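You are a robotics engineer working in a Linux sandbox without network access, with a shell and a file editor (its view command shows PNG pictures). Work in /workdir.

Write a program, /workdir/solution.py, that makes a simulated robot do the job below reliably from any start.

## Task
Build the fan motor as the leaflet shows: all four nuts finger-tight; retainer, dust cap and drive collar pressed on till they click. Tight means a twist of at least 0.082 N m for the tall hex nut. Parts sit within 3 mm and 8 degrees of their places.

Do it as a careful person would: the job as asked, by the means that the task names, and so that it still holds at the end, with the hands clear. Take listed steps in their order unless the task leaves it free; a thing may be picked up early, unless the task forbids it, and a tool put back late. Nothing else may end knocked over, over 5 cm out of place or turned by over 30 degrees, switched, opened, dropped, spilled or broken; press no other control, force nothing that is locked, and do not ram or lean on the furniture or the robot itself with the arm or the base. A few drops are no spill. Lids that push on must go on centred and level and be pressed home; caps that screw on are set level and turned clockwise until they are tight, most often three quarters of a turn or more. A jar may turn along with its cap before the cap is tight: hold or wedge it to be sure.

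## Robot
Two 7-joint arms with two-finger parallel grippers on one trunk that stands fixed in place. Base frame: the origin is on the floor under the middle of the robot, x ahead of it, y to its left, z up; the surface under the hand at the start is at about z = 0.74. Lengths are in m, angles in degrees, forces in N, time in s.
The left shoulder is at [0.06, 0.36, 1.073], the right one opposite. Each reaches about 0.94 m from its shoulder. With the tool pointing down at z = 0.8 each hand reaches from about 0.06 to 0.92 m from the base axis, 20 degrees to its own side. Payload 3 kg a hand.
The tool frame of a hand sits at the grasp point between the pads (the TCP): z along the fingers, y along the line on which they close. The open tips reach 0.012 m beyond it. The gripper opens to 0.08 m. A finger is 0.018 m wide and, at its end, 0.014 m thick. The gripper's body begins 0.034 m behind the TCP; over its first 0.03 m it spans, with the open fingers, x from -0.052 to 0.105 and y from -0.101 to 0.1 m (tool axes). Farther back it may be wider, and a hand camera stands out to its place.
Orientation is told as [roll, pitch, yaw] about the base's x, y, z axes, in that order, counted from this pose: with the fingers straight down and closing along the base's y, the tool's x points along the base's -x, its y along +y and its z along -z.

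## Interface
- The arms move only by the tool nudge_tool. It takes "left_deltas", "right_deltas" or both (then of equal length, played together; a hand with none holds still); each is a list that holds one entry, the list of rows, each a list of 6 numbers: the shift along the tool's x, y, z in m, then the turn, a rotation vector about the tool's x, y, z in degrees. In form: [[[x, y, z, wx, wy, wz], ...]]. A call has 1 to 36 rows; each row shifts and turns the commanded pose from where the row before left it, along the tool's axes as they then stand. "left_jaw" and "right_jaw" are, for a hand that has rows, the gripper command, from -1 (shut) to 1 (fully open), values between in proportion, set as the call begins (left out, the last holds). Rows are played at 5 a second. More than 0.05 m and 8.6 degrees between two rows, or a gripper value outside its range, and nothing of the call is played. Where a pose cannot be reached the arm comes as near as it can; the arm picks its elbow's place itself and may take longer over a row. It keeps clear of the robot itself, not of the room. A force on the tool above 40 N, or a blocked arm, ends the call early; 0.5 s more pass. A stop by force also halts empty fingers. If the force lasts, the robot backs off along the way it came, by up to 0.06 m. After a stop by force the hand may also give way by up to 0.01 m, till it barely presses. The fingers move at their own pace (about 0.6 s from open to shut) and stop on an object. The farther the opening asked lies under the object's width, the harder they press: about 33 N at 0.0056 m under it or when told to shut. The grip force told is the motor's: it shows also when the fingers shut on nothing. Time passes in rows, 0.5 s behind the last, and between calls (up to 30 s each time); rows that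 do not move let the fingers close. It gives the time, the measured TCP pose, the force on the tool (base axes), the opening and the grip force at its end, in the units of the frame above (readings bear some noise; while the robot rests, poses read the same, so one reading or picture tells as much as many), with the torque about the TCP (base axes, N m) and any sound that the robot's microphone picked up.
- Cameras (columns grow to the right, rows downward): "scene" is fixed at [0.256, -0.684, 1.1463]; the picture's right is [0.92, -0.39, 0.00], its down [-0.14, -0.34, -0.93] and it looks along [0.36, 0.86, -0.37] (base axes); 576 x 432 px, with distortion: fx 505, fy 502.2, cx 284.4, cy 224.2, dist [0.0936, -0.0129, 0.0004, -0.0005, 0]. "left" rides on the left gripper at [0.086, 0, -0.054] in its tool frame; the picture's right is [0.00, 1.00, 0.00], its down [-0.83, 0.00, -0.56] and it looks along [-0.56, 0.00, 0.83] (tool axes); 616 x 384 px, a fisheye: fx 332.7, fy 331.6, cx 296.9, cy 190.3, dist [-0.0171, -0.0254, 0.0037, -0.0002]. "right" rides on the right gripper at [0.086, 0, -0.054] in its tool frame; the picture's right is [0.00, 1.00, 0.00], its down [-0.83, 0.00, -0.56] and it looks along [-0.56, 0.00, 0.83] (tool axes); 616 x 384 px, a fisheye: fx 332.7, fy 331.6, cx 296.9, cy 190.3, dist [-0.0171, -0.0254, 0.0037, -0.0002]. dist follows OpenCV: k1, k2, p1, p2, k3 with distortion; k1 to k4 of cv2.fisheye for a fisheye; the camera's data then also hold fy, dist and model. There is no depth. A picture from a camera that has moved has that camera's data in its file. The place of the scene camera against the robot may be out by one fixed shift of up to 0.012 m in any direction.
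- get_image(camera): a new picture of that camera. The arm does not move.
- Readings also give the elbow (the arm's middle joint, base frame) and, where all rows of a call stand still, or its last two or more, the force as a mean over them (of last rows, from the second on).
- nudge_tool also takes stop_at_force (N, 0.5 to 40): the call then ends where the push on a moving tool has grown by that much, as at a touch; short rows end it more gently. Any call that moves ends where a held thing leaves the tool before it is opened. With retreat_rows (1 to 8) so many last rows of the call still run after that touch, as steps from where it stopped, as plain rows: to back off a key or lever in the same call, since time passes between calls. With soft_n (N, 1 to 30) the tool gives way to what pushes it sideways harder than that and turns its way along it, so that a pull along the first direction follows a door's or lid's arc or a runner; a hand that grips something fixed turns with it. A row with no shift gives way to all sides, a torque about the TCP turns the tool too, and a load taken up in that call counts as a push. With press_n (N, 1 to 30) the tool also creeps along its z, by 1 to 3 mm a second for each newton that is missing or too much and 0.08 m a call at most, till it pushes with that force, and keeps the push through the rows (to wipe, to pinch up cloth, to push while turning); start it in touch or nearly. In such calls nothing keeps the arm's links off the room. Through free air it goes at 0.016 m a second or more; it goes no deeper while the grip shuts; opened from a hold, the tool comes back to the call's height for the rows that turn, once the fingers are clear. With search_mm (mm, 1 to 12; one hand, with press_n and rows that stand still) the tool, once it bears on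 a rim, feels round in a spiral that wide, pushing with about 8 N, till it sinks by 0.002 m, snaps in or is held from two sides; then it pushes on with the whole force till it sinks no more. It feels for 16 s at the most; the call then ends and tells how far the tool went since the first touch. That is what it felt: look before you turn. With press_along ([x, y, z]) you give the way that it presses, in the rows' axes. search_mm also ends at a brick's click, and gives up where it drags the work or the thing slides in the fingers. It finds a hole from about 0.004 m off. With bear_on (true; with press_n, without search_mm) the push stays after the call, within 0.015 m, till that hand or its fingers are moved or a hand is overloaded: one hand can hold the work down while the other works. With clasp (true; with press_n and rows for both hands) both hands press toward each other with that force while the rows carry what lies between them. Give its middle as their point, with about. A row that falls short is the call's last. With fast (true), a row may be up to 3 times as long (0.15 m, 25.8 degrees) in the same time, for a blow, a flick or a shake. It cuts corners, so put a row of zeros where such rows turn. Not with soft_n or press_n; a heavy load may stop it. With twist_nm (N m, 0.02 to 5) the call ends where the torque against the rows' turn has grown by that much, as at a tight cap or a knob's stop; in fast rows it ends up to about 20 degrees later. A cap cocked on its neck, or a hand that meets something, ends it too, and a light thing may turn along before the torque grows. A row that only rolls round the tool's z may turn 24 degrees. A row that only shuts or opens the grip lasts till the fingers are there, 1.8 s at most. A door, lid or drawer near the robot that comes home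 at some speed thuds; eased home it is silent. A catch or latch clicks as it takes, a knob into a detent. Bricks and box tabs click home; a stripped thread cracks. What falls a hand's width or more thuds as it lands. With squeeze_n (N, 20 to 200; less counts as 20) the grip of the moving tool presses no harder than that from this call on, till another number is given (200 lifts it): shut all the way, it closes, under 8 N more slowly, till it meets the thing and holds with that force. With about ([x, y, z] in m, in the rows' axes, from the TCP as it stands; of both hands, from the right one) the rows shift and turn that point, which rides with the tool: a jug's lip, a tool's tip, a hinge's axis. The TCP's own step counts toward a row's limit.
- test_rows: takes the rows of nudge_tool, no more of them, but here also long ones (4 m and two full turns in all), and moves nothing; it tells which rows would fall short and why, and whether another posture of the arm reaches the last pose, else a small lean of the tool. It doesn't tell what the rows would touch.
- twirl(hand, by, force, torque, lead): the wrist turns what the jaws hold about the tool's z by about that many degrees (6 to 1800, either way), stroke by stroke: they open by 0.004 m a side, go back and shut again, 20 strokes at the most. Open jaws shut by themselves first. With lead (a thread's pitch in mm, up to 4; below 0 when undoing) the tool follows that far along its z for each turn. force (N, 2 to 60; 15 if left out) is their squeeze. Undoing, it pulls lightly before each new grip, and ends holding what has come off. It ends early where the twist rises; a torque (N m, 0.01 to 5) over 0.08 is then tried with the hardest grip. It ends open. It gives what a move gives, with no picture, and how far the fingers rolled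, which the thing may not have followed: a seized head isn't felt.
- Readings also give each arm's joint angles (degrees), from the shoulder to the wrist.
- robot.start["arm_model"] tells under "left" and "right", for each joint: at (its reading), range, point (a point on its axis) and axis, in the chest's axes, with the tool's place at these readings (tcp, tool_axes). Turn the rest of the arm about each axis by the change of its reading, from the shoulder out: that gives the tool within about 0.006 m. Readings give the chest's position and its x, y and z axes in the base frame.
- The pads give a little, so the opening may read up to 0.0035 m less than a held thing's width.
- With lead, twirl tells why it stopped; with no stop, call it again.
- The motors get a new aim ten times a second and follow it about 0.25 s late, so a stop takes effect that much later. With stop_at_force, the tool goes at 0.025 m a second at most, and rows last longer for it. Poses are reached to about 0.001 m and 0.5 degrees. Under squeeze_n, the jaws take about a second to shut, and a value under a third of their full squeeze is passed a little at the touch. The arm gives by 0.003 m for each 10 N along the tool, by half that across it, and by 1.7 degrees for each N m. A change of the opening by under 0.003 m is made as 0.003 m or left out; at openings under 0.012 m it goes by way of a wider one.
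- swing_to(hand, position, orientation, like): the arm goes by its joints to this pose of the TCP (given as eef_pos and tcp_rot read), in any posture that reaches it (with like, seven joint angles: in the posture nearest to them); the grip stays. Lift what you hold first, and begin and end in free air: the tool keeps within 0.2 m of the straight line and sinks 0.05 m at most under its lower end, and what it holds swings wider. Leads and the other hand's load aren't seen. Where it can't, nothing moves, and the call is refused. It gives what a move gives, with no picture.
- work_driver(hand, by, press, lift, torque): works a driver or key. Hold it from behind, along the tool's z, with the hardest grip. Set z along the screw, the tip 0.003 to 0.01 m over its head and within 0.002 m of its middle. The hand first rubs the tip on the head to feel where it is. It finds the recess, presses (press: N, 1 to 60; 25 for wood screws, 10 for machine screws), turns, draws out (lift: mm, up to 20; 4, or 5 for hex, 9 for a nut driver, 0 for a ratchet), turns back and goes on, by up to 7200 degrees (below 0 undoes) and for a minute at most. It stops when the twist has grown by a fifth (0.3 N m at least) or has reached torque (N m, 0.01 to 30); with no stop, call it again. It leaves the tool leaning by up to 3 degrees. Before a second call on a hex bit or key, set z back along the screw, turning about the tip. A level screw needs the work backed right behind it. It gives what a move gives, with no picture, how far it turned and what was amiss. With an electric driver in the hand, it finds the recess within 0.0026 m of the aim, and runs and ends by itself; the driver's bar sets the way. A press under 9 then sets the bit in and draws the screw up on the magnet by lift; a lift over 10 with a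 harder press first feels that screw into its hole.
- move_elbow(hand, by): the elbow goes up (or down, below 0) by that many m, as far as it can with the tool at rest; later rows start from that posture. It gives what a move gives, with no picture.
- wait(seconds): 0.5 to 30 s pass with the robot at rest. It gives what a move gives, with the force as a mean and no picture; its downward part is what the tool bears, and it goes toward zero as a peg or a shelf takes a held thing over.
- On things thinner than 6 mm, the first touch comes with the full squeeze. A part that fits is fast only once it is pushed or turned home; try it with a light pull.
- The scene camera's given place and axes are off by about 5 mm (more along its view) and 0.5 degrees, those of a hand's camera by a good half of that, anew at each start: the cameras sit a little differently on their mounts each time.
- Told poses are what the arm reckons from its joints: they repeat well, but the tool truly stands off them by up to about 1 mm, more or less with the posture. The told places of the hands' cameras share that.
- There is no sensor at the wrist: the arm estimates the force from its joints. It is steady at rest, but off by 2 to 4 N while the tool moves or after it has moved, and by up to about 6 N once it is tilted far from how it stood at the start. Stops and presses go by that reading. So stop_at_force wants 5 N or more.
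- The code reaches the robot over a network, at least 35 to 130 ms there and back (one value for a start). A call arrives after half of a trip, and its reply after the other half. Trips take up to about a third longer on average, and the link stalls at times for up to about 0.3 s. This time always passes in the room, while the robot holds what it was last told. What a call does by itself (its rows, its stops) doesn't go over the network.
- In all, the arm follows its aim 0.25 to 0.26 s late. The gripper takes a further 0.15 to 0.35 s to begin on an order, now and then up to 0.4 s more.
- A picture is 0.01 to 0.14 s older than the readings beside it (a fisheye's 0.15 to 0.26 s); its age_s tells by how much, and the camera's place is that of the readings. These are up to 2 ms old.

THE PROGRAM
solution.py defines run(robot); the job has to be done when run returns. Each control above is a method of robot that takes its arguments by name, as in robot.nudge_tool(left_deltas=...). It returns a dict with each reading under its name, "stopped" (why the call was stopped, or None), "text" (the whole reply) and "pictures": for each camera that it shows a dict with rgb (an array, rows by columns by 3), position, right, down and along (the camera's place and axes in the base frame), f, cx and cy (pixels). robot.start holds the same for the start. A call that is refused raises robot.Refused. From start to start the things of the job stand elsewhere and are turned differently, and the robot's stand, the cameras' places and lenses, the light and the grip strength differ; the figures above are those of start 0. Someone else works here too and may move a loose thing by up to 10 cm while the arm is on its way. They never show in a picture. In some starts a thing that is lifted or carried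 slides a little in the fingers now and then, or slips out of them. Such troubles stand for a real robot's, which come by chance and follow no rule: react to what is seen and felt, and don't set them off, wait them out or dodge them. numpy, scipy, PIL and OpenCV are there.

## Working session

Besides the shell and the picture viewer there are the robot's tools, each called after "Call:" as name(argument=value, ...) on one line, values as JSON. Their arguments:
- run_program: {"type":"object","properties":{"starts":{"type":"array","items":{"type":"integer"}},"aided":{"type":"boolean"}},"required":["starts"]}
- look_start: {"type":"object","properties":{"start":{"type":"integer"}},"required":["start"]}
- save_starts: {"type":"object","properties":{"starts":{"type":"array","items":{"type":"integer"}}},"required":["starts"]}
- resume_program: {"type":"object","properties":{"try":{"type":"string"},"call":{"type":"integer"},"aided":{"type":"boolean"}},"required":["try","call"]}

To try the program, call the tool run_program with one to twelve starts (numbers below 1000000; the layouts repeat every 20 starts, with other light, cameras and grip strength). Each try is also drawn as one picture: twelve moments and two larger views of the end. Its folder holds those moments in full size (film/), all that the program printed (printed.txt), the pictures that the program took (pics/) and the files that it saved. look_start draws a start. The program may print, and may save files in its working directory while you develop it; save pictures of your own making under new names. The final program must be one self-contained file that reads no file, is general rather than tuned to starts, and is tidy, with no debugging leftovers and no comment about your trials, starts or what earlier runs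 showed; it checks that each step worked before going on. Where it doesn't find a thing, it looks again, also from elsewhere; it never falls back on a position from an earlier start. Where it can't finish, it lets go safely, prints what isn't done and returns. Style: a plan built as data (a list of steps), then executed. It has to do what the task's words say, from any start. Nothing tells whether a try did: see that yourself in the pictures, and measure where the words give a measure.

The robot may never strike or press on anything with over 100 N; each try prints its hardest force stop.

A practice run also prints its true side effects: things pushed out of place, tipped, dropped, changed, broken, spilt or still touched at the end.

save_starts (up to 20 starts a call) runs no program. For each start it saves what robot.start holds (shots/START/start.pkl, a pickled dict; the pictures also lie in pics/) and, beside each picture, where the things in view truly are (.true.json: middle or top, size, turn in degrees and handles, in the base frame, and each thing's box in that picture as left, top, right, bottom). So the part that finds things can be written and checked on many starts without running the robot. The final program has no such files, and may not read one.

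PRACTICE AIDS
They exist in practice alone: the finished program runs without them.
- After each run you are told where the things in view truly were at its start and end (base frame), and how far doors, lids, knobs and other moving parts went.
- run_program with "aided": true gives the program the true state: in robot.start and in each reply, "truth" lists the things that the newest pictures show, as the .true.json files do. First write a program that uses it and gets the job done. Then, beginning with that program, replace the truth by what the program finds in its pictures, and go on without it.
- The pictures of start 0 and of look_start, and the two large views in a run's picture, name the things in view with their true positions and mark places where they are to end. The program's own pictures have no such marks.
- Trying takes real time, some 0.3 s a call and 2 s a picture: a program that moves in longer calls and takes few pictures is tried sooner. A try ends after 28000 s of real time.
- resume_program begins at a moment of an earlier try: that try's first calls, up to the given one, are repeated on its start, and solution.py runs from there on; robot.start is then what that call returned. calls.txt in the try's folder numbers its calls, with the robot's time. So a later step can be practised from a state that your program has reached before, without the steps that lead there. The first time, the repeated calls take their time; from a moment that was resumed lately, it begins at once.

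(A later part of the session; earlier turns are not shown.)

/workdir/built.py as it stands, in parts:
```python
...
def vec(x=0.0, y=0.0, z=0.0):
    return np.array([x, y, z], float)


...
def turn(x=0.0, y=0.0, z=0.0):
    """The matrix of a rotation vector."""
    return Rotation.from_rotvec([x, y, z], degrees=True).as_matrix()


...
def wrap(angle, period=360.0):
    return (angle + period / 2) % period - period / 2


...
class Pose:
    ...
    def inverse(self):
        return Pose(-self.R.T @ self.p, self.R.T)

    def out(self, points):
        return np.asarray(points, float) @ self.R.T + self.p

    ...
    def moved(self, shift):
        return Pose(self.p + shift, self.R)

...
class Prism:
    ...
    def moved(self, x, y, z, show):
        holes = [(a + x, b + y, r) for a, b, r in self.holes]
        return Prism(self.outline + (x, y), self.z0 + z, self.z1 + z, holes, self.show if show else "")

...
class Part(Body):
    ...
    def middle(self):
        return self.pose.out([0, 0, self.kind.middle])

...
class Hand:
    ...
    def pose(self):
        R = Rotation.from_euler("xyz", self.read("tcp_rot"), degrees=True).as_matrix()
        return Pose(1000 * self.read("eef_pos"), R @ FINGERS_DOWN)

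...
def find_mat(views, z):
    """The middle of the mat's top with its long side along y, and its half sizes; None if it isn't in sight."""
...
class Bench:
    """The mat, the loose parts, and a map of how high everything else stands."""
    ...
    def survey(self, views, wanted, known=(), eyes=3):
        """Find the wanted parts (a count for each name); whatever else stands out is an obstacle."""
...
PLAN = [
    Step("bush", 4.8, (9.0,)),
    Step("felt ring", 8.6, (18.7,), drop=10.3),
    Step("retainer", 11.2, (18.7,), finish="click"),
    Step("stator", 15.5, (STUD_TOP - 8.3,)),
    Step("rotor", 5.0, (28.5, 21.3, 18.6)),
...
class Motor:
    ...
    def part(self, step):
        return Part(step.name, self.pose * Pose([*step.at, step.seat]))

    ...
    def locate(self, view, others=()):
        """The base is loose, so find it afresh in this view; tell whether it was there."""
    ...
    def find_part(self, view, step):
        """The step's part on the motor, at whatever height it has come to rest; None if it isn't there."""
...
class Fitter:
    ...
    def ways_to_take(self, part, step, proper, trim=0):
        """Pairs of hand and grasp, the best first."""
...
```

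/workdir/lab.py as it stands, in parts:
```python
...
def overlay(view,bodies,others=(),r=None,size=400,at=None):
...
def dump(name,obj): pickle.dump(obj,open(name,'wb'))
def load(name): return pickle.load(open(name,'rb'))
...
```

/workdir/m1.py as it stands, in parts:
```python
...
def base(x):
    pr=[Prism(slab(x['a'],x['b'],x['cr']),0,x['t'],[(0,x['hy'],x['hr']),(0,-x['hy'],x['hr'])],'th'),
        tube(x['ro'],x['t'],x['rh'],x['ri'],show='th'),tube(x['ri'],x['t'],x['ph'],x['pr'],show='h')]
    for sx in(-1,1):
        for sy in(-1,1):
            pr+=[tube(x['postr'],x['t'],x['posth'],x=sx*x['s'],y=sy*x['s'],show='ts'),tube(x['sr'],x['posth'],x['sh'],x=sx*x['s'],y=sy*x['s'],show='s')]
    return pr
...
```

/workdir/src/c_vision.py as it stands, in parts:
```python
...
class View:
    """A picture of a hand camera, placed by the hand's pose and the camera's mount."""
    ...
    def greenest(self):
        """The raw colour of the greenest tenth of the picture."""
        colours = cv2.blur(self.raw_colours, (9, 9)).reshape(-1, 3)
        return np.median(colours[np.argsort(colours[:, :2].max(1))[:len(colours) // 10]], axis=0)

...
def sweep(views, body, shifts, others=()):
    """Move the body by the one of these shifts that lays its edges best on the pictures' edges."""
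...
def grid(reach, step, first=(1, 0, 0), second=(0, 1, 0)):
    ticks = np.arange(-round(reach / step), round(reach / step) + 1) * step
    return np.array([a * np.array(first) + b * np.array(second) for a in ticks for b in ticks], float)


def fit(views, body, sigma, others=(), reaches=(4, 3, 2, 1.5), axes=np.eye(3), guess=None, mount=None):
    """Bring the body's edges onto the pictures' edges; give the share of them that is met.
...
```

View /workdir/x.png

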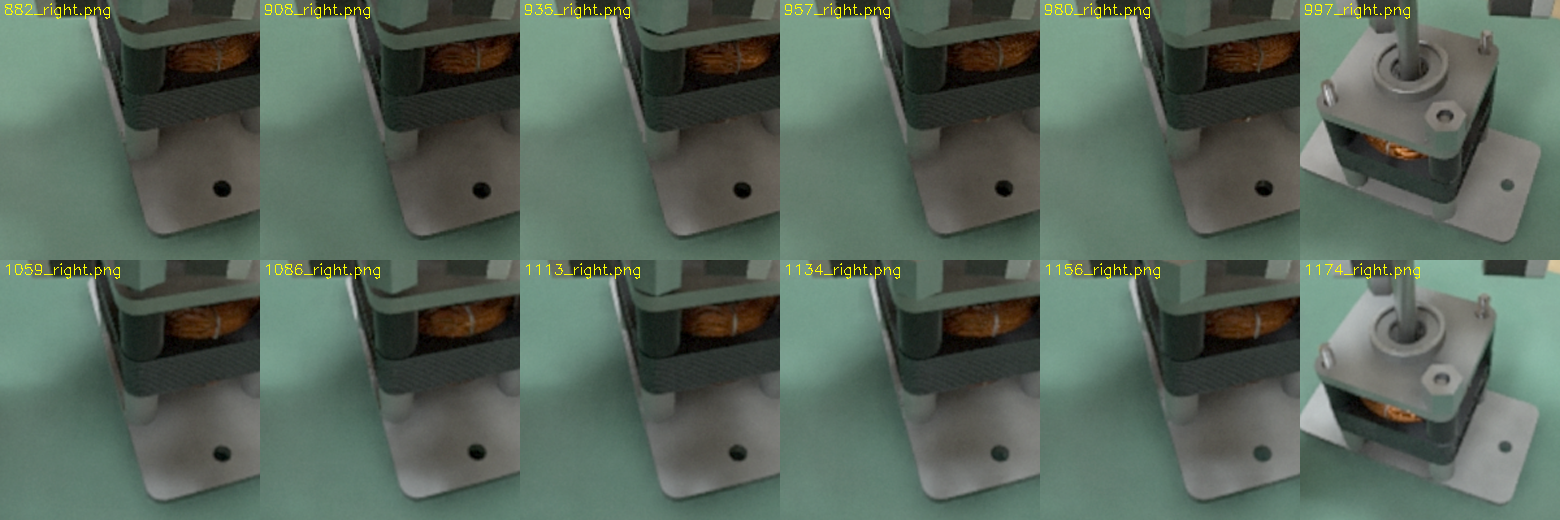

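```bash
cd /workdir; cat > recon.py <<'E'
"""rebuild views of a tidy run from its saved pictures"""
from lab import *
import lab
lab.log=lambda *a:None
lab.show=lambda *a,**k:None
lab.keep=lambda *a,**k:None
class FR: start=load('/workdir/shots/0/start.pkl')
class FH:
    def __init__(s,name):
        h=Hand(FR,name); s.name=name; s.told_mount=s.mount=h.told_mount; s.mat_colour=None; s.opening=20
def views(d):
    hands={n:FH(n) for n in('left','right')}; out={}
    for f in sorted(glob.glob(f'/workdir/runs/{d}/pics/*.png'),key=lambda f:int(f.split('/')[-1].split('_')[0])):
        n,name=f.split('/')[-1][:-4].split('_'); n=int(n)
        if n==0 or name not in hands: continue
        j=json.load(open(f[:-3]+'json')); j['rgb']=np.ascontiguousarray(cv2.imread(f)[:,:,::-1]); h=hands[name]
        h.pose=Pose(1000*np.array(j['position']),Rotation.from_matrix(np.c_[j['right'],j['down'],j['along']]).as_matrix())*h.told_mount.inverse()
        out[n]=View(j,h)
        if h.mat_colour is None: h.mat_colour=out[n].greenest()
    return hands,out
def calibrated(d):
    hands,V=views(d); L=list(V.values()); sv=L[2:17]
    B=Bench(*find_mat(sv,748)); B.survey(sv,{'base':1,'bell':1},eyes=1); base=B.parts[0]
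    for vs in(L[17:24],L[24:31]):
        hand=vs[0].hand; part=min(B.parts,key=lambda p:np.linalg.norm((p.pose.p-vs[0].tcp.p)[:2])); places=[]
        for v in vs:
            seen=Part(part.name,part.pose); sweep([v],seen,grid(16,1)); fit([v],seen,(8,8,8,.05,.05,3),reaches=(8,6,4,3,2)); places.append(seen.pose.p)
        eq=np.vstack([np.c_[np.eye(3),-v.tcp.R] for v in vs]); place,shift=np.linalg.lstsq(eq,np.concatenate(places),rcond=None)[0].reshape(2,3)
        part.pose,hand.mount=Pose(place,turn(z=seen.pose.yaw)),hand.mount.moved(shift)
        s=fit(vs,part,(20,20,20,.2,.2,5),reaches=(8,6,4,3,2,1.5,1.5),mount=(3,3,3,.3,.3,.3)); print('calib',hand.name,part.name,round(s,2),part.pose.p)
    M=Motor(Pose(base.pose.p,turn(z=wrap(base.pose.yaw,180))))
    return hands,V,M,Bench(*find_mat(sv,base.pose.p[2]))
E
cat > t25.py <<'E'
from recon import *
ims=[]
for d,at,yaw in(('036_start79',(635.8,151.8),0),('036_start71',(633,150.5),-6.5)):
    hands,V,M,B=calibrated(d); M.built=PLAN[:13]; M.pose=Pose([*at,M.floor],turn(z=yaw)); row=[]
    lab.log=lambda *a:print(*a)
    for n in list(V)[-6:]:
        print(n,end=' '); M.locate(V[n]); p=M.find_part(V[n],PLAN[13])
        row.append(overlay(V[n],[p] if p else [],[M.body],size=260,r=45,at=M.part(PLAN[13]).middle))
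    ims.append(np.hstack(row))
cv2.imwrite('x.png',np.vstack(ims)[:,:,::-1])
E
python t25.py | cut -c1-150
```

```text
calib right bell 0.9 [626.91   1.56 756.22]
calib left base 0.79 [635.86 150.08 748.11]
882 motor 0.53 [637.47 153.79 748.13] 1.21
find nut [0.38, 0.41, 0.35, 0.26, 0.93, 0.91, 0.91, 0.48] [-23.43 -23.35  71.42] 15.5
908 motor 0.56 [637.41 154.19 748.13] 1.04
find nut [0.54, 0.52, 0.49, 0.44, 0.88, 0.87, 0.88, 0.75] [-23.38 -23.55  69.94] 12.5
935 motor 0.57 [637.89 153.73 748.12] 1.1
find nut [0.42, 0.41, 0.46, 0.33, 0.86, 0.88, 0.85, 0.49] [-23.55 -23.28  68.64] 15.7
957 motor 0.55 [637.23 153.52 748.12] 0.67
find nut [0.86, 0.9, 0.89, 0.77, 0.85, 0.9, 0.89, 0.72] [-23.48 -23.29  67.53] 15.1
980 motor 0.54 [637.26 153.92 748.13] 0.54
find nut [0.81, 0.84, 0.81, 0.53, 0.81, 0.83, 0.85, 0.56] [-23.48 -23.38  66.96] 16.1
997 motor 0.75 [635.62 153.16 748.12] 0.23
find nut [0.74, 0.61, 0.52, 0.74, 0.74, 0.61, 0.51, 0.74] [-23.23 -23.09  66.58] -3.5
calib right bell 0.81 [626.15  -0.22 755.97]
calib left base 0.82 [637.13 149.55 748.85]
1059 motor 0.37 [634.6  150.44 748.85] -2.9
motor 0.7 [637.52 150.31 748.85] -1.79
find nut [0.56, 0.56, 0.55, 0.33, 0.93, 0.93, 0.94, 0.45] [-23.18 -23.26  70.29] 14.5
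1086 motor 0.69 [636.08 150.09 748.84] -2.44
find nut [0.58, 0.58, 0.58, 0.37, 0.91, 0.9, 0.9, 0.46] [-23.07 -23.26  68.75] 12.2
1113 motor 0.69 [634.79 150.19 748.85] -4.28
find nut [0.55, 0.96, 0.96, 0.46, 0.95, 0.96, 0.96, 0.45] [-23.03 -23.28  67.43] 11.1
1134 motor 0.68 [633.38 149.99 748.85] -5.18
find nut [0.89, 0.87, 0.87, 0.45, 0.89, 0.87, 0.87, 0.45] [-22.92 -23.2   66.29] 9.3
1156 motor 0.69 [633.02 149.7  748.85] -5.52
find nut [0.89, 0.88, 0.89, 0.61, 0.89, 0.88, 0.89, 0.61] [-23.05 -23.25  65.75] 9.9
1174 motor 0.68 [631.59 149.72 748.85] -6.08
find nut [0.69, 0.5, 0.61, 0.7, 0.69, 0.5, 0.61, 0.7] [-23.24 -23.22  66.07] 47.3
```

View /workdir/x.png

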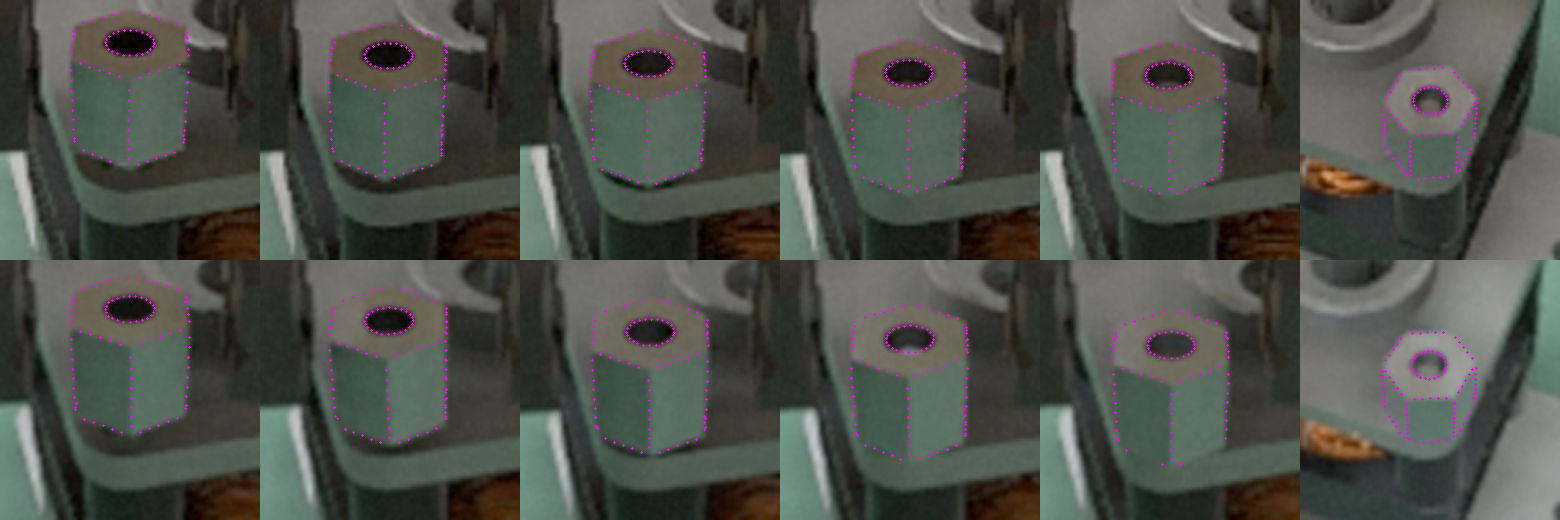

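```bash
cd /workdir; cat > t26.py <<'E'
import re,glob,numpy as np
for d in sorted(glob.glob('runs/03[13]_start*')):
    cal=[];g=[];hand=None;last=None;sh={'l':[],'r':[]}
    for l in open(d+'/log.txt'):
        if l.startswith('calibrate'): w=l.replace('[',' ').replace(']',' ').split(); cal.append(f'{w[1][0]}:{w[2]} {w[3]} z{float(w[6]):.1f}')
        if l.startswith(' #'): hand=l.split()[1]
        if l.startswith('NUT'): last=float(l.split()[2])
        if l.startswith('motor'): sh[hand].append(float(l.split()[1]))
        if l.startswith('TIGHT'): g.append(f'{hand}{last:+.1f}/{l.split()[1]}')
    print(d[5:],*cal,'|',*g,'|',*[f'{h}{np.median(v):.2f}' for h,v in sh.items() if v])
E
python t26.py; python - <<'E'
import cv2,glob,numpy as np
for d in('036_start73','036_start76'):
    L=[l.split() for l in open(f'/workdir/runs/{d}/calls.txt')]
    fs=sorted(glob.glob(f'/workdir/runs/{d}/pics/*.png'),key=lambda f:int(f.split('/')[-1].split('_')[0]))
    print(d,len(L),[f.split('/')[-1][:-4].replace('_left','l').replace('_right','r') for f in fs[-125:]])
E
```

```text
031_start22 l:base 0.82 z747.8 r:base 0.82 z747.2 | | l0.88 r0.79
031_start23 r:bell 0.81 z756.0 l:base 0.83 z747.5 | | l0.84
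031_start27 r:base 0.83 z748.0 l:base 0.82 z747.8 | r+0.7/37 r+1.0/37 r+0.5/37 r+0.5/37 | l0.79 r0.68
031_start28 r:base 0.79 z747.8 l:base 0.85 z747.4 | | l0.81 r0.77
031_start29 r:base 0.78 z748.6 l:base 0.81 z747.8 | r+0.9/37 r+1.1/37 r+0.8/37 r+0.6/1 r+0.5/37 | l0.81 r0.68
031_start31 r:bell 0.89 z755.4 l:base 0.82 z747.6 | l+0.2/37 r+0.9/37 r+1.1/37 r+0.9/37 | l0.80 r0.67
031_start32 l:base 0.82 z747.7 r:base 0.86 z747.7 | l+0.7/37 r+1.1/37 | l0.77 r0.79
031_start34 r:base 0.85 z747.8 l:base 0.81 z747.9 | r+1.0/37 r+1.1/37 r+1.1/37 r+0.6/37 | l0.83 r0.69
031_start35 l:base 0.83 z747.6 r:base 0.8 z748.1 | r+0.1/37 r+0.6/37 r+0.9/38 r-0.1/37 | l0.83 r0.69
031_start37 r:base 0.82 z748.0 l:base 0.86 z747.3 | r+1.3/37 r+1.4/37 r+1.1/37 r+1.3/37 | l0.81 r0.66
031_start38 r:base 0.85 z748.0 l:base 0.81 z748.2 | r+0.6/37 r+0.8/37 r+0.8/37 r+0.7/37 | l0.77 r0.72
031_start39 r:bell 0.74 z756.2 l:base 0.76 z747.7 | l+0.7/37 r+1.1/40 r+1.2/37 l+1.1/37 | l0.70 r0.63
033_start40 r:base 0.8 z747.6 l:base 0.81 z748.0 | l+0.8/37 l+1.1/37 l+0.7/37 r-0.1/37 | l0.77 r0.74
033_start41 r:base 0.81 z747.7 l:base 0.8 z748.0 | l+1.0/37 r+0.7/37 l+0.7/37 r+0.1/37 | l0.70 r0.69
033_start42 l:base 0.81 z747.9 r:base 0.86 z748.1 | r+0.6/37 r+0.8/37 r+0.8/37 r+0.9/37 | l0.80 r0.80
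033_start43 r:bell 0.74 z755.8 l:base 0.81 z748.4 | l+0.3/37 r+1.0/37 l+0.7/37 l+1.2/37 | l0.81 r0.57
033_start44 r:base 0.83 z747.9 l:base 0.86 z747.7 | |
033_start45 r:base 0.81 z748.2 l:base 0.85 z748.0 | l+0.8/37 l+0.9/37 l+0.7/37 r+0.8/37 | l0.72 r0.64
033_start46 r:bell 0.88 z755.9 l:base 0.83 z748.2 | l+0.3/37 r+1.1/37 r+0.9/37 r+0.9/37 | l0.83 r0.62
033_start48 r:base 0.83 z747.6 l:base 0.83 z747.8 | r+0.6/37 r+1.1/37 r+0.5/37 r+0.3/37 | l0.81 r0.68
033_start52 r:base 0.78 z748.1 l:base 0.79 z747.6 | l+0.8/37 r+1.3/37 r+0.7/37 r+0.6/37 | l0.78 r0.67
033_start54 r:base 0.81 z747.8 l:base 0.84 z747.9 | r+0.1/37 r+0.7/37 r+0.7/37 r+0.5/37 | l0.80 r0.66
033_start58 r:base 0.79 z748.1 l:base 0.79 z747.5 | l+0.9/37 l+0.9/37 l+0.6/37 r+1.2/37 | l0.65 r0.69
033_start59 r:bell 0.76 z756.4 l:base 0.8 z747.1 | | l0.75
036_start73 1014 ['541r', '547r', '553r', '559r', '566r', '570r', '573r', '577r', '580r', '584r', '587r', '590r', '593r', '597r', '603l', '606l', '609l', '612l', '615l', '618l', '627r', '633r', '638r', '646r', '649r', '652r', '655r', '658r', '661r', '664r', '667r', '670r', '676l', '679l', '683l', '686l', '690l', '693l', '702r', '708r', '713r', '720r', '726r', '732r', '736r', '739r', '742r', '745r', '748r', '752r', '755r', '758r', '761r', '767l', '770l', '773l', '776l', '779l', '782l', '791r', '797r', '802r', '808r', '814r', '823r', '829r', '832r', '835r', '838r', '841r', '844r', '847r', '850r', '854r', '860l', '863l', '866l', '869l', '872l', '875l', '883r', '889r', '894r', '898r', '901r', '904r', '907r', '910r', '913r', '916r', '919r', '923r', '928l', '931l', '934l', '937l', '940l', '943l', '950r', '956r', '962r', '969r', '975r', '981r', '985r', '988r', '991r', '994r', '997r', '1000r', '1003r', '1006r', '1009r', '1015l', '1018l', '1021l', '1024l', '1027l', '1030l',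 '1038r', '1044r', '1050r', '1056r', '1062r', '1069r']
036_start76 2113 ['1640r', '1646r', '1652r', '1657r', '1662r', '1665r', '1668r', '1671r', '1674r', '1677r', '1680r', '1687l', '1690l', '1693l', '1696l', '1699l', '1702l', '1705l', '1708l', '1712l', '1720r', '1725r', '1730r', '1736r', '1742r', '1748r', '1757l', '1762l', '1767l', '1771l', '1775l', '1778l', '1782l', '1785l', '1788l', '1791l', '1795l', '1798l', '1806r', '1809r', '1812r', '1815r', '1818r', '1821r', '1826r', '1831r', '1836r', '1842r', '1848r', '1854r', '1860r', '1865r', '1870r', '1873r', '1876r', '1879r', '1883r', '1886r', '1889r', '1895l', '1898l', '1902l', '1905l', '1908l', '1912l', '1916l', '1919l', '1922l', '1929r', '1934r', '1939r', '1945r', '1951r', '1957r', '1963r', '1968r', '1973r', '1976r', '1979r', '1982r', '1985r', '1989r', '1993r', '1999l', '2002l', '2005l', '2008l', '2011l', '2014l', '2017l', '2020l', '2023l', '2031r', '2036r', '2044r', '2050r', '2056r', '2062r', '2071l', '2076l', '2081l', '2085l', '2088l', '2091l', '2094l', '2097l', '2101l', '2104l', '2108l', '2111l', '2116r', '2119r', '2122r', '2125r', '2128r', '2131r', '2136r', '2141r', '2146r', '2152r', '2158r', '2164r', '2170r', '2175r', '2180r']
```

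```bash
cd /workdir; cat > t27.py <<'E'
from recon import *
from multiprocessing import Pool
cv2.setNumThreads(1)
def one(a):
    d,at,yaw,nb,spot=a
    hands,V,M,B=calibrated(d); M.built=PLAN[:nb]; M.pose=M.stand=Pose([*at,M.floor],turn(z=yaw))
    dump(f'v/{d}.pkl',(hands,V,M,B))
    for n,v in V.items():
        if n>(440 if nb<12 else 1200): print(n,v.hand.name[0],v.tcp.p.round().astype(int).tolist(),round(wrap(v.tcp.yaw)),end='; ') if not(abs(v.tcp.p[2]-900)<2) else print('.',end='')
    print()
if __name__=='__main__':
    for a in[('036_start73',(586,-53),0,9,(567,-94,762)),('036_start76',(638.5,48.3),-2,15,(608,-15,754))]: one(a)
E
python t27.py | cut -c1-3300
```

```text
calib left base 0.83 [586.81 -50.05 748.58]
calib right base 0.84 [587.47 -48.98 748.03]
443 r [611, -76, 892] 0; 447 r [610, -77, 849] 0; 458 r [610, -77, 885] 0; 464 r [604, -421, 824] 0; 469 r [605, -422, 770] 0; 472 r [604, -422, 809] 0; ...............535 r [725, -293, 846] -64; 541 r [727, -292, 815] 6; 547 r [726, -292, 814] 76; 553 r [622, -39, 865] -41; 559 r [623, -39, 851] 30; 566 r [623, -38, 887] 100; ...............627 r [725, -293, 840] -64; 633 r [726, -293, 814] 6; 638 r [727, -292, 814] 76; ...............702 r [725, -293, 834] -64; 708 r [727, -293, 814] 6; 713 r [727, -293, 814] 76; 720 r [622, -51, 852] -41; 726 r [624, -50, 852] 29; 732 r [624, -49, 887] 99; ...............791 r [725, -292, 843] -64; 797 r [727, -293, 815] 6; 802 r [727, -292, 815] 76; 808 r [621, -61, 852] -42; 814 r [622, -60, 852] 28; 823 r [621, -58, 887] 98; ...............883 r [725, -292, 845] -64; 889 r [726, -293, 815] 6; 894 r [726, -291, 814] 76; ...............950 r [726, -292, 834] -64; 956 r [726, -292, 814] 6; 962 r [727, -293, 813] 76; 969 r [624, -53, 851] -41; 975 r [626, -52, 851] 29; 981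 r [625, -50, 887] 99; ...............1038 r [725, -293, 842] -64; 1044 r [726, -293, 814] 6; 1050 r [727, -291, 814] 76; 1056 r [620, -61, 851] -42; 1062 r [622, -60, 851] 28; 1069 r [621, -59, 887] 98; 
calib right base 0.86 [637.    49.43 748.18]
calib left base 0.75 [638.07  50.1  750.04]
1201 r [660, -334, 814] -68; 1206 r [661, -335, 814] 2; 1211 r [662, -334, 814] 73; 1216 r [561, -339, 815] -67; 1221 r [562, -339, 815] 3; 1226 r [563, -338, 815] 73; 1230 r [581, -70, 821] -76; 1236 r [581, -69, 766] -74; 1239 r [581, -69, 806] -74; ...............1299 r [660, -334, 814] -67; 1304 r [661, -334, 815] 2; 1309 r [663, -333, 815] 72; 1315 r [562, -338, 815] -67; 1320 r [563, -338, 815] 3; 1325 r [564, -337, 815] 73; 1331 r [604, -17, 855] -38; 1337 r [605, -17, 816] 32; 1343 r [605, -15, 816] 102; 1352 l [840, 315, 806] -73; 1358 l [890, 313, 872] -3; 1364 l [840, 316, 911] 67; 1370 l [822, 576, 906] -54; 1376 l [871, 591, 861] 16; 1383 l [822, 577, 807] 86; 1390 r [564, -338, 822] 76; 1395 r [563, -338, 765] 77; 1398 r [563, -338, 805] 77; 1403 r [658, 23, 889] -16; 1407 r [657, 23, 847] -16; 1416 r [656, 24, 835] -16; 1425 r [657, 22, 834] -16; 1452 r [657, 24, 834] -16; 1478 r [659, 22, 835] -17; 1492 r [659, 22, 834] -17; 1515 r [660, 23, 834] -17; 1536 r [660, 22, 834] -17; 1557 r [660, 23, 885] -40; ...............1618 r [660, -333, 814] -68; 1623 r [662, -334, 814] 2; 1628 r [662, -333, 814] 72; 1634 r [608, -17, 854] -38; 1640 r [609, -16, 815] 32; 1646 r [609, -15, 815] 102; 1652 r [727, -303, 814] -65; 1657 r [728, -303, 814] 5; 1662 r [730, -302, 814] 75; ...............1720 r [660, -334, 814] -67; 1725 r [661, -334, 814] 3; 1730 r [662, -333, 814] 73; 1736 r [607, -16, 855] -38; 1742 r [609, -17, 815] 32; 1748 r [609, -15, 815] 102; 1757 l [441, 221, 816]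 -90; 1762 l [441, 222, 816] -20; 1767 l [441, 222, 817] 50; ...............1826 r [660, -333, 814] -67; 1831 r [661, -334, 814] 2; 1836 r [662, -332, 814] 73; 1842 r [607, -17, 855] -38; 1848 r [609, -16, 815] 32; 1854 r [609, -16, 815] 102; 1860 r [727, -304, 814] -65; 1865 r [729, -304, 814] 5; 1870 r [729, -303, 814] 75; ...............1929 r [660, -333, 814] -68; 1934 r [661, -334, 814] 3; 1939 r [662, -332, 814] 72; 1945 r [608, -17, 855] -38; 1951 r [609, -16, 816] 32; 1957 r [610, -15, 815] 102; 1963 r [727, -303, 814] -65; 1968 r [728, -303, 814] 5; 1973 r [728, -301, 814] 75; ...............2031 r [661, -334, 814] -68; 2036 r [662, -334, 814] 2; 2044 r [663, -334, 813] 72; 2050 r [608, -18, 854] -38; 2056 r [609, -17, 815] 32; 2062 r [609, -16, 814] 102; 2071 l [441, 220, 815] -90; 2076 l [442, 220, 816] -20; 2081 l [442, 220, 815] 50; ...............2136 r [661, -334, 813] -67; 2141 r [662, -333, 813] 3; 2146 r [662, -332, 813] 73; 2152 r [608, -18, 855] -38; 2158 r [609, -17, 815] 32; 2164 r [610, -16, 814] 102; 2170 r [728, -304, 813] -65; 2175 r [729, -304, 813] 5; 2180 r [730, -303, 813] 75; 
```

```bash
cd /workdir; cat > t28.py <<'E'
from recon import *
import __main__; __main__.FH=FH
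hands,V,M,B=load('v/036_start76.pkl'); B.mat.p[2]=749.1; M.floor=750.0; M.pose.p[2]=750.0
print({n:ps(h.told_mount.inverse()*h.mount) for n,h in hands.items()})
vs=[v for n,v in V.items() if 1557<n<=1662]
B.survey(vs,M.wanted,[M.body]); print([(p.name,p.middle.round(1).tolist(),round(p.pose.tilt),round(p.score,2)) for p in B.parts])
F=Fitter(FR); F.bench=B; F.motor=M
for p in B.parts:
    if p.name=='nut':
        for trim,proper in product((0,2,4),(True,False)): print(trim,proper,len(F.ways_to_take(p,PLAN[15],proper,trim)))
ims=[overlay(V[n],B.parts,[M.body],size=300,r=60,at=vec(608,-15,754)) for n in(1634,1640,1646,1331)]
L=list(V.values()); base=Part('base',Pose([638.07,50.1,750.04]))
ims2=[overlay(v,[base],size=300) for v in L[24:28]]
hands,V,M,B=load('v/036_start73.pkl')
ims3=[overlay(V[n],[],[],size=300,r=100,at=vec(575,-75,770)) for n in(458,553,559,566)]
cv2.imwrite('x.png',np.vstack([np.hstack(ims),np.hstack(ims2),np.hstack(ims3)])[:,:,::-1])
E
python t28.py; awk '$1>=425 && $1<=450' runs/036_start73/calls.txt | awk '{printf "%s:%s:%s ", $1,$2,substr($4,1,3)}'
```

```text
{'left': '[ 1.42 -0.54  0.74] r[-0.17  0.34 -0.06]', 'right': '[-0.81 -0.99 -3.96] r[0.05 0.17 0.38]'}
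[('cap', [661.6, -333.0, 753.0], 3, np.float64(0.67)), ('collar', [728.4, -303.1, 754.1], 0, np.float64(0.89)), ('felt ring', [505.2, 427.5, 753.6], 0, np.float64(0.84)), ('bush', [442.1, 220.2, 756.1], 0, np.float64(0.88)), ('nut', [607.2, -16.1, 755.2], 90, np.float64(0.75))]
0 True 0
0 False 0
2 True 0
2 False 0
4 True 0
4 False 0
425:668.7:nud 426:670.1:nud 427:670.2:get 428:672.4:nud 429:674.6:nud 430:674.7:get 431:676.4:nud 432:679.7:nud 433:681.7:nud 434:683.3:nud 435:684.5:nud 436:684.6:get 437:686.1:nud 438:687.3:nud 439:687.4:get 440:688.9:nud 441:690.1:nud 442:690.1:get 443:692.0:nud 444:693.2:nud 445:693.3:get 446:694.5:nud 447:695.7:nud 448:695.8:get 449:697.2:nud 450:698.4:nud 
```

View /workdir/x.png

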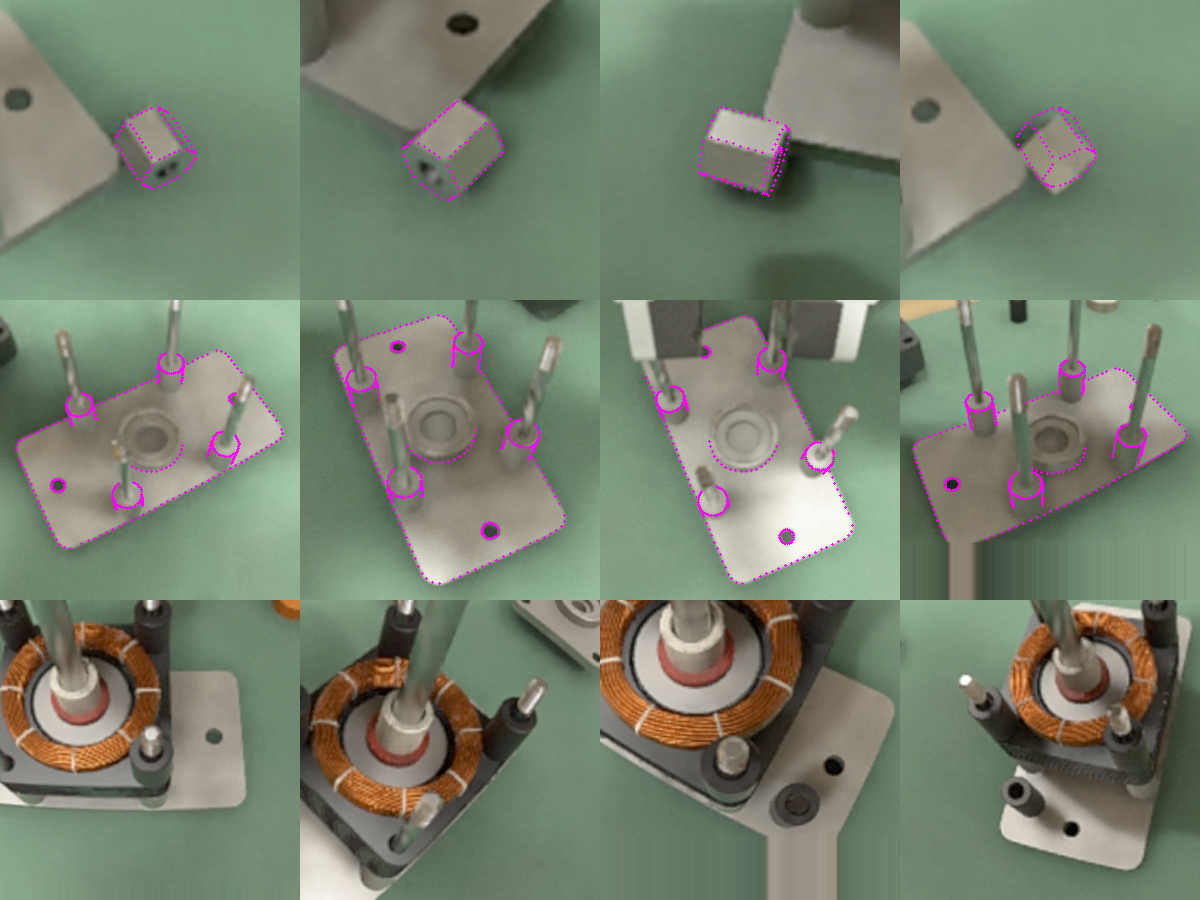

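```bash
cd /workdir; cat > t29.py <<'E'
from recon import *
import __main__; __main__.FH=FH
for d in('036_start76','036_start79'):
  hands,V,M,B=load(f'v/{d}.pkl') if os.path.exists(f'v/{d}.pkl') else calibrated(d)
  L=list(V.values())
  for vs in(L[17:24],L[24:31]):
    h=vs[0].hand; print(d,h.name,ps(h.told_mount.inverse()*h.mount))
    name='bell' if abs(vs[0].tcp.p[1]-M.pose.p[1])>80 else 'base'
    for v in vs:
        p=Part(name,Pose([*vs[0].tcp.p[:2],748 if name=='base' else 756]));sweep([v],p,grid(10,1)); s=fit([v],p,(8,8,8,.05,.05,3),reaches=(8,6,4,3,2,1.5))
        print('  ',v.tcp.p.round(1),round(wrap(v.tcp.yaw)),round(180-v.tcp.tilt),round(s,2),p.pose.p,round(p.pose.yaw,2))
E
python t29.py
```

```text
036_start76 right [-0.81 -0.99 -3.96] r[0.05 0.17 0.38]
   [640.1  46.  899.9] 35 0 0.89 [637.2   49.49 748.18] -0.27
   [639.3  47.5 860.2] 130 0 0.89 [636.86  49.41 748.25] -0.34
   [639.8  47.6 865.5] 130 25 0.84 [637.21  49.36 748.52] -0.26
   [639.7  45.6 871. ] 35 20 0.88 [637.01  49.45 748.01] -0.27
   [639.   46.  860.6] 35 0 0.88 [637.03  49.41 748.19] -0.26
   [638.2  45.9 860.5] -60 0 0.81 [636.95  49.37 747.97] -0.32
   [638.2  46.1 865.3] -60 25 0.84 [637.03  49.62 748.43] -0.36
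036_start76 left [ 1.42 -0.54  0.74] r[-0.17  0.34 -0.06]
   [637.1  49.9 899.3] -28 0 0.79 [638.12  50.06 749.98] 0.01
   [637.5  50.5 859.5] 67 0 0.68 [637.92  49.89 749.9 ] 0.17
   [636.8  50.1 865. ] 67 25 0.78 [638.11  50.15 750.39] 0.05
   [636.7  49.8 870.4] -28 20 0.81 [638.25  49.99 750.14] 0.07
   [636.5  50.7 859.8] -28 0 0.8 [637.99  50.21 749.93] 0.07
   [636.4  50.4 859.7] -123 0 0.8 [638.05  50.27 749.95] 0.12
   [636.9  50.8 864.2] -123 25 0.73 [638.1   49.94 750.36] 0.05
calib right bell 0.9 [626.91   1.56 756.22]
calib left base 0.79 [635.86 150.08 748.11]
036_start79 right [ 1.43  1.34 -0.95] r[ 0.12 -0.03 -0.28]
   [628.1   0.9 900.5] 32 0 0.9 [627.02   1.72 755.75] 0.04
   [627.8   2.3 860.8] 127 0 0.82 [626.96   1.37 756.51] 0.01
   [627.8   2.3 865.4] 127 25 0.97 [626.88   1.39 756.66] 0.1
   [628.2   0.7 871.2] 33 20 0.9 [627.02   1.5  756.1 ] -0.1
   [627.5   0.5 861. ] 33 0 0.92 [627.08   1.57 756.23] 0.03
   [626.1   0.  860.3] -62 0 0.9 [627.06   1.72 756.02] -0.01
   [625.9   0.5 865.2] -63 25 0.99 [626.67   1.55 756.54] 0.0
036_start79 left [-1.01 -3.82  2.17] r[-0.28  0.08 -0.25]
   [639.5 151.  900. ] -20 0 0.76 [635.96 150.04 747.7 ] 0.21
   [639.5 151.3 860.7] 75 0 0.79 [636.04 150.06 748.38] 0.05
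   [639.2 150.8 865.5] 75 25 0.8 [635.85 150.06 748.29] 0.1
   [639.7 150.9 870.4] -20 20 0.78 [636.32 150.05 747.49] 0.09
   [639.1 151.1 860.5] -20 0 0.76 [635.79 150.07 748.03] 0.19
   [638.9 150.5 860.3] -115 0 0.81 [636.05 150.07 748.44] 0.14
   [639.3 151.2 865. ] -115 25 0.86 [635.94 150.17 748.67] 0.17
```

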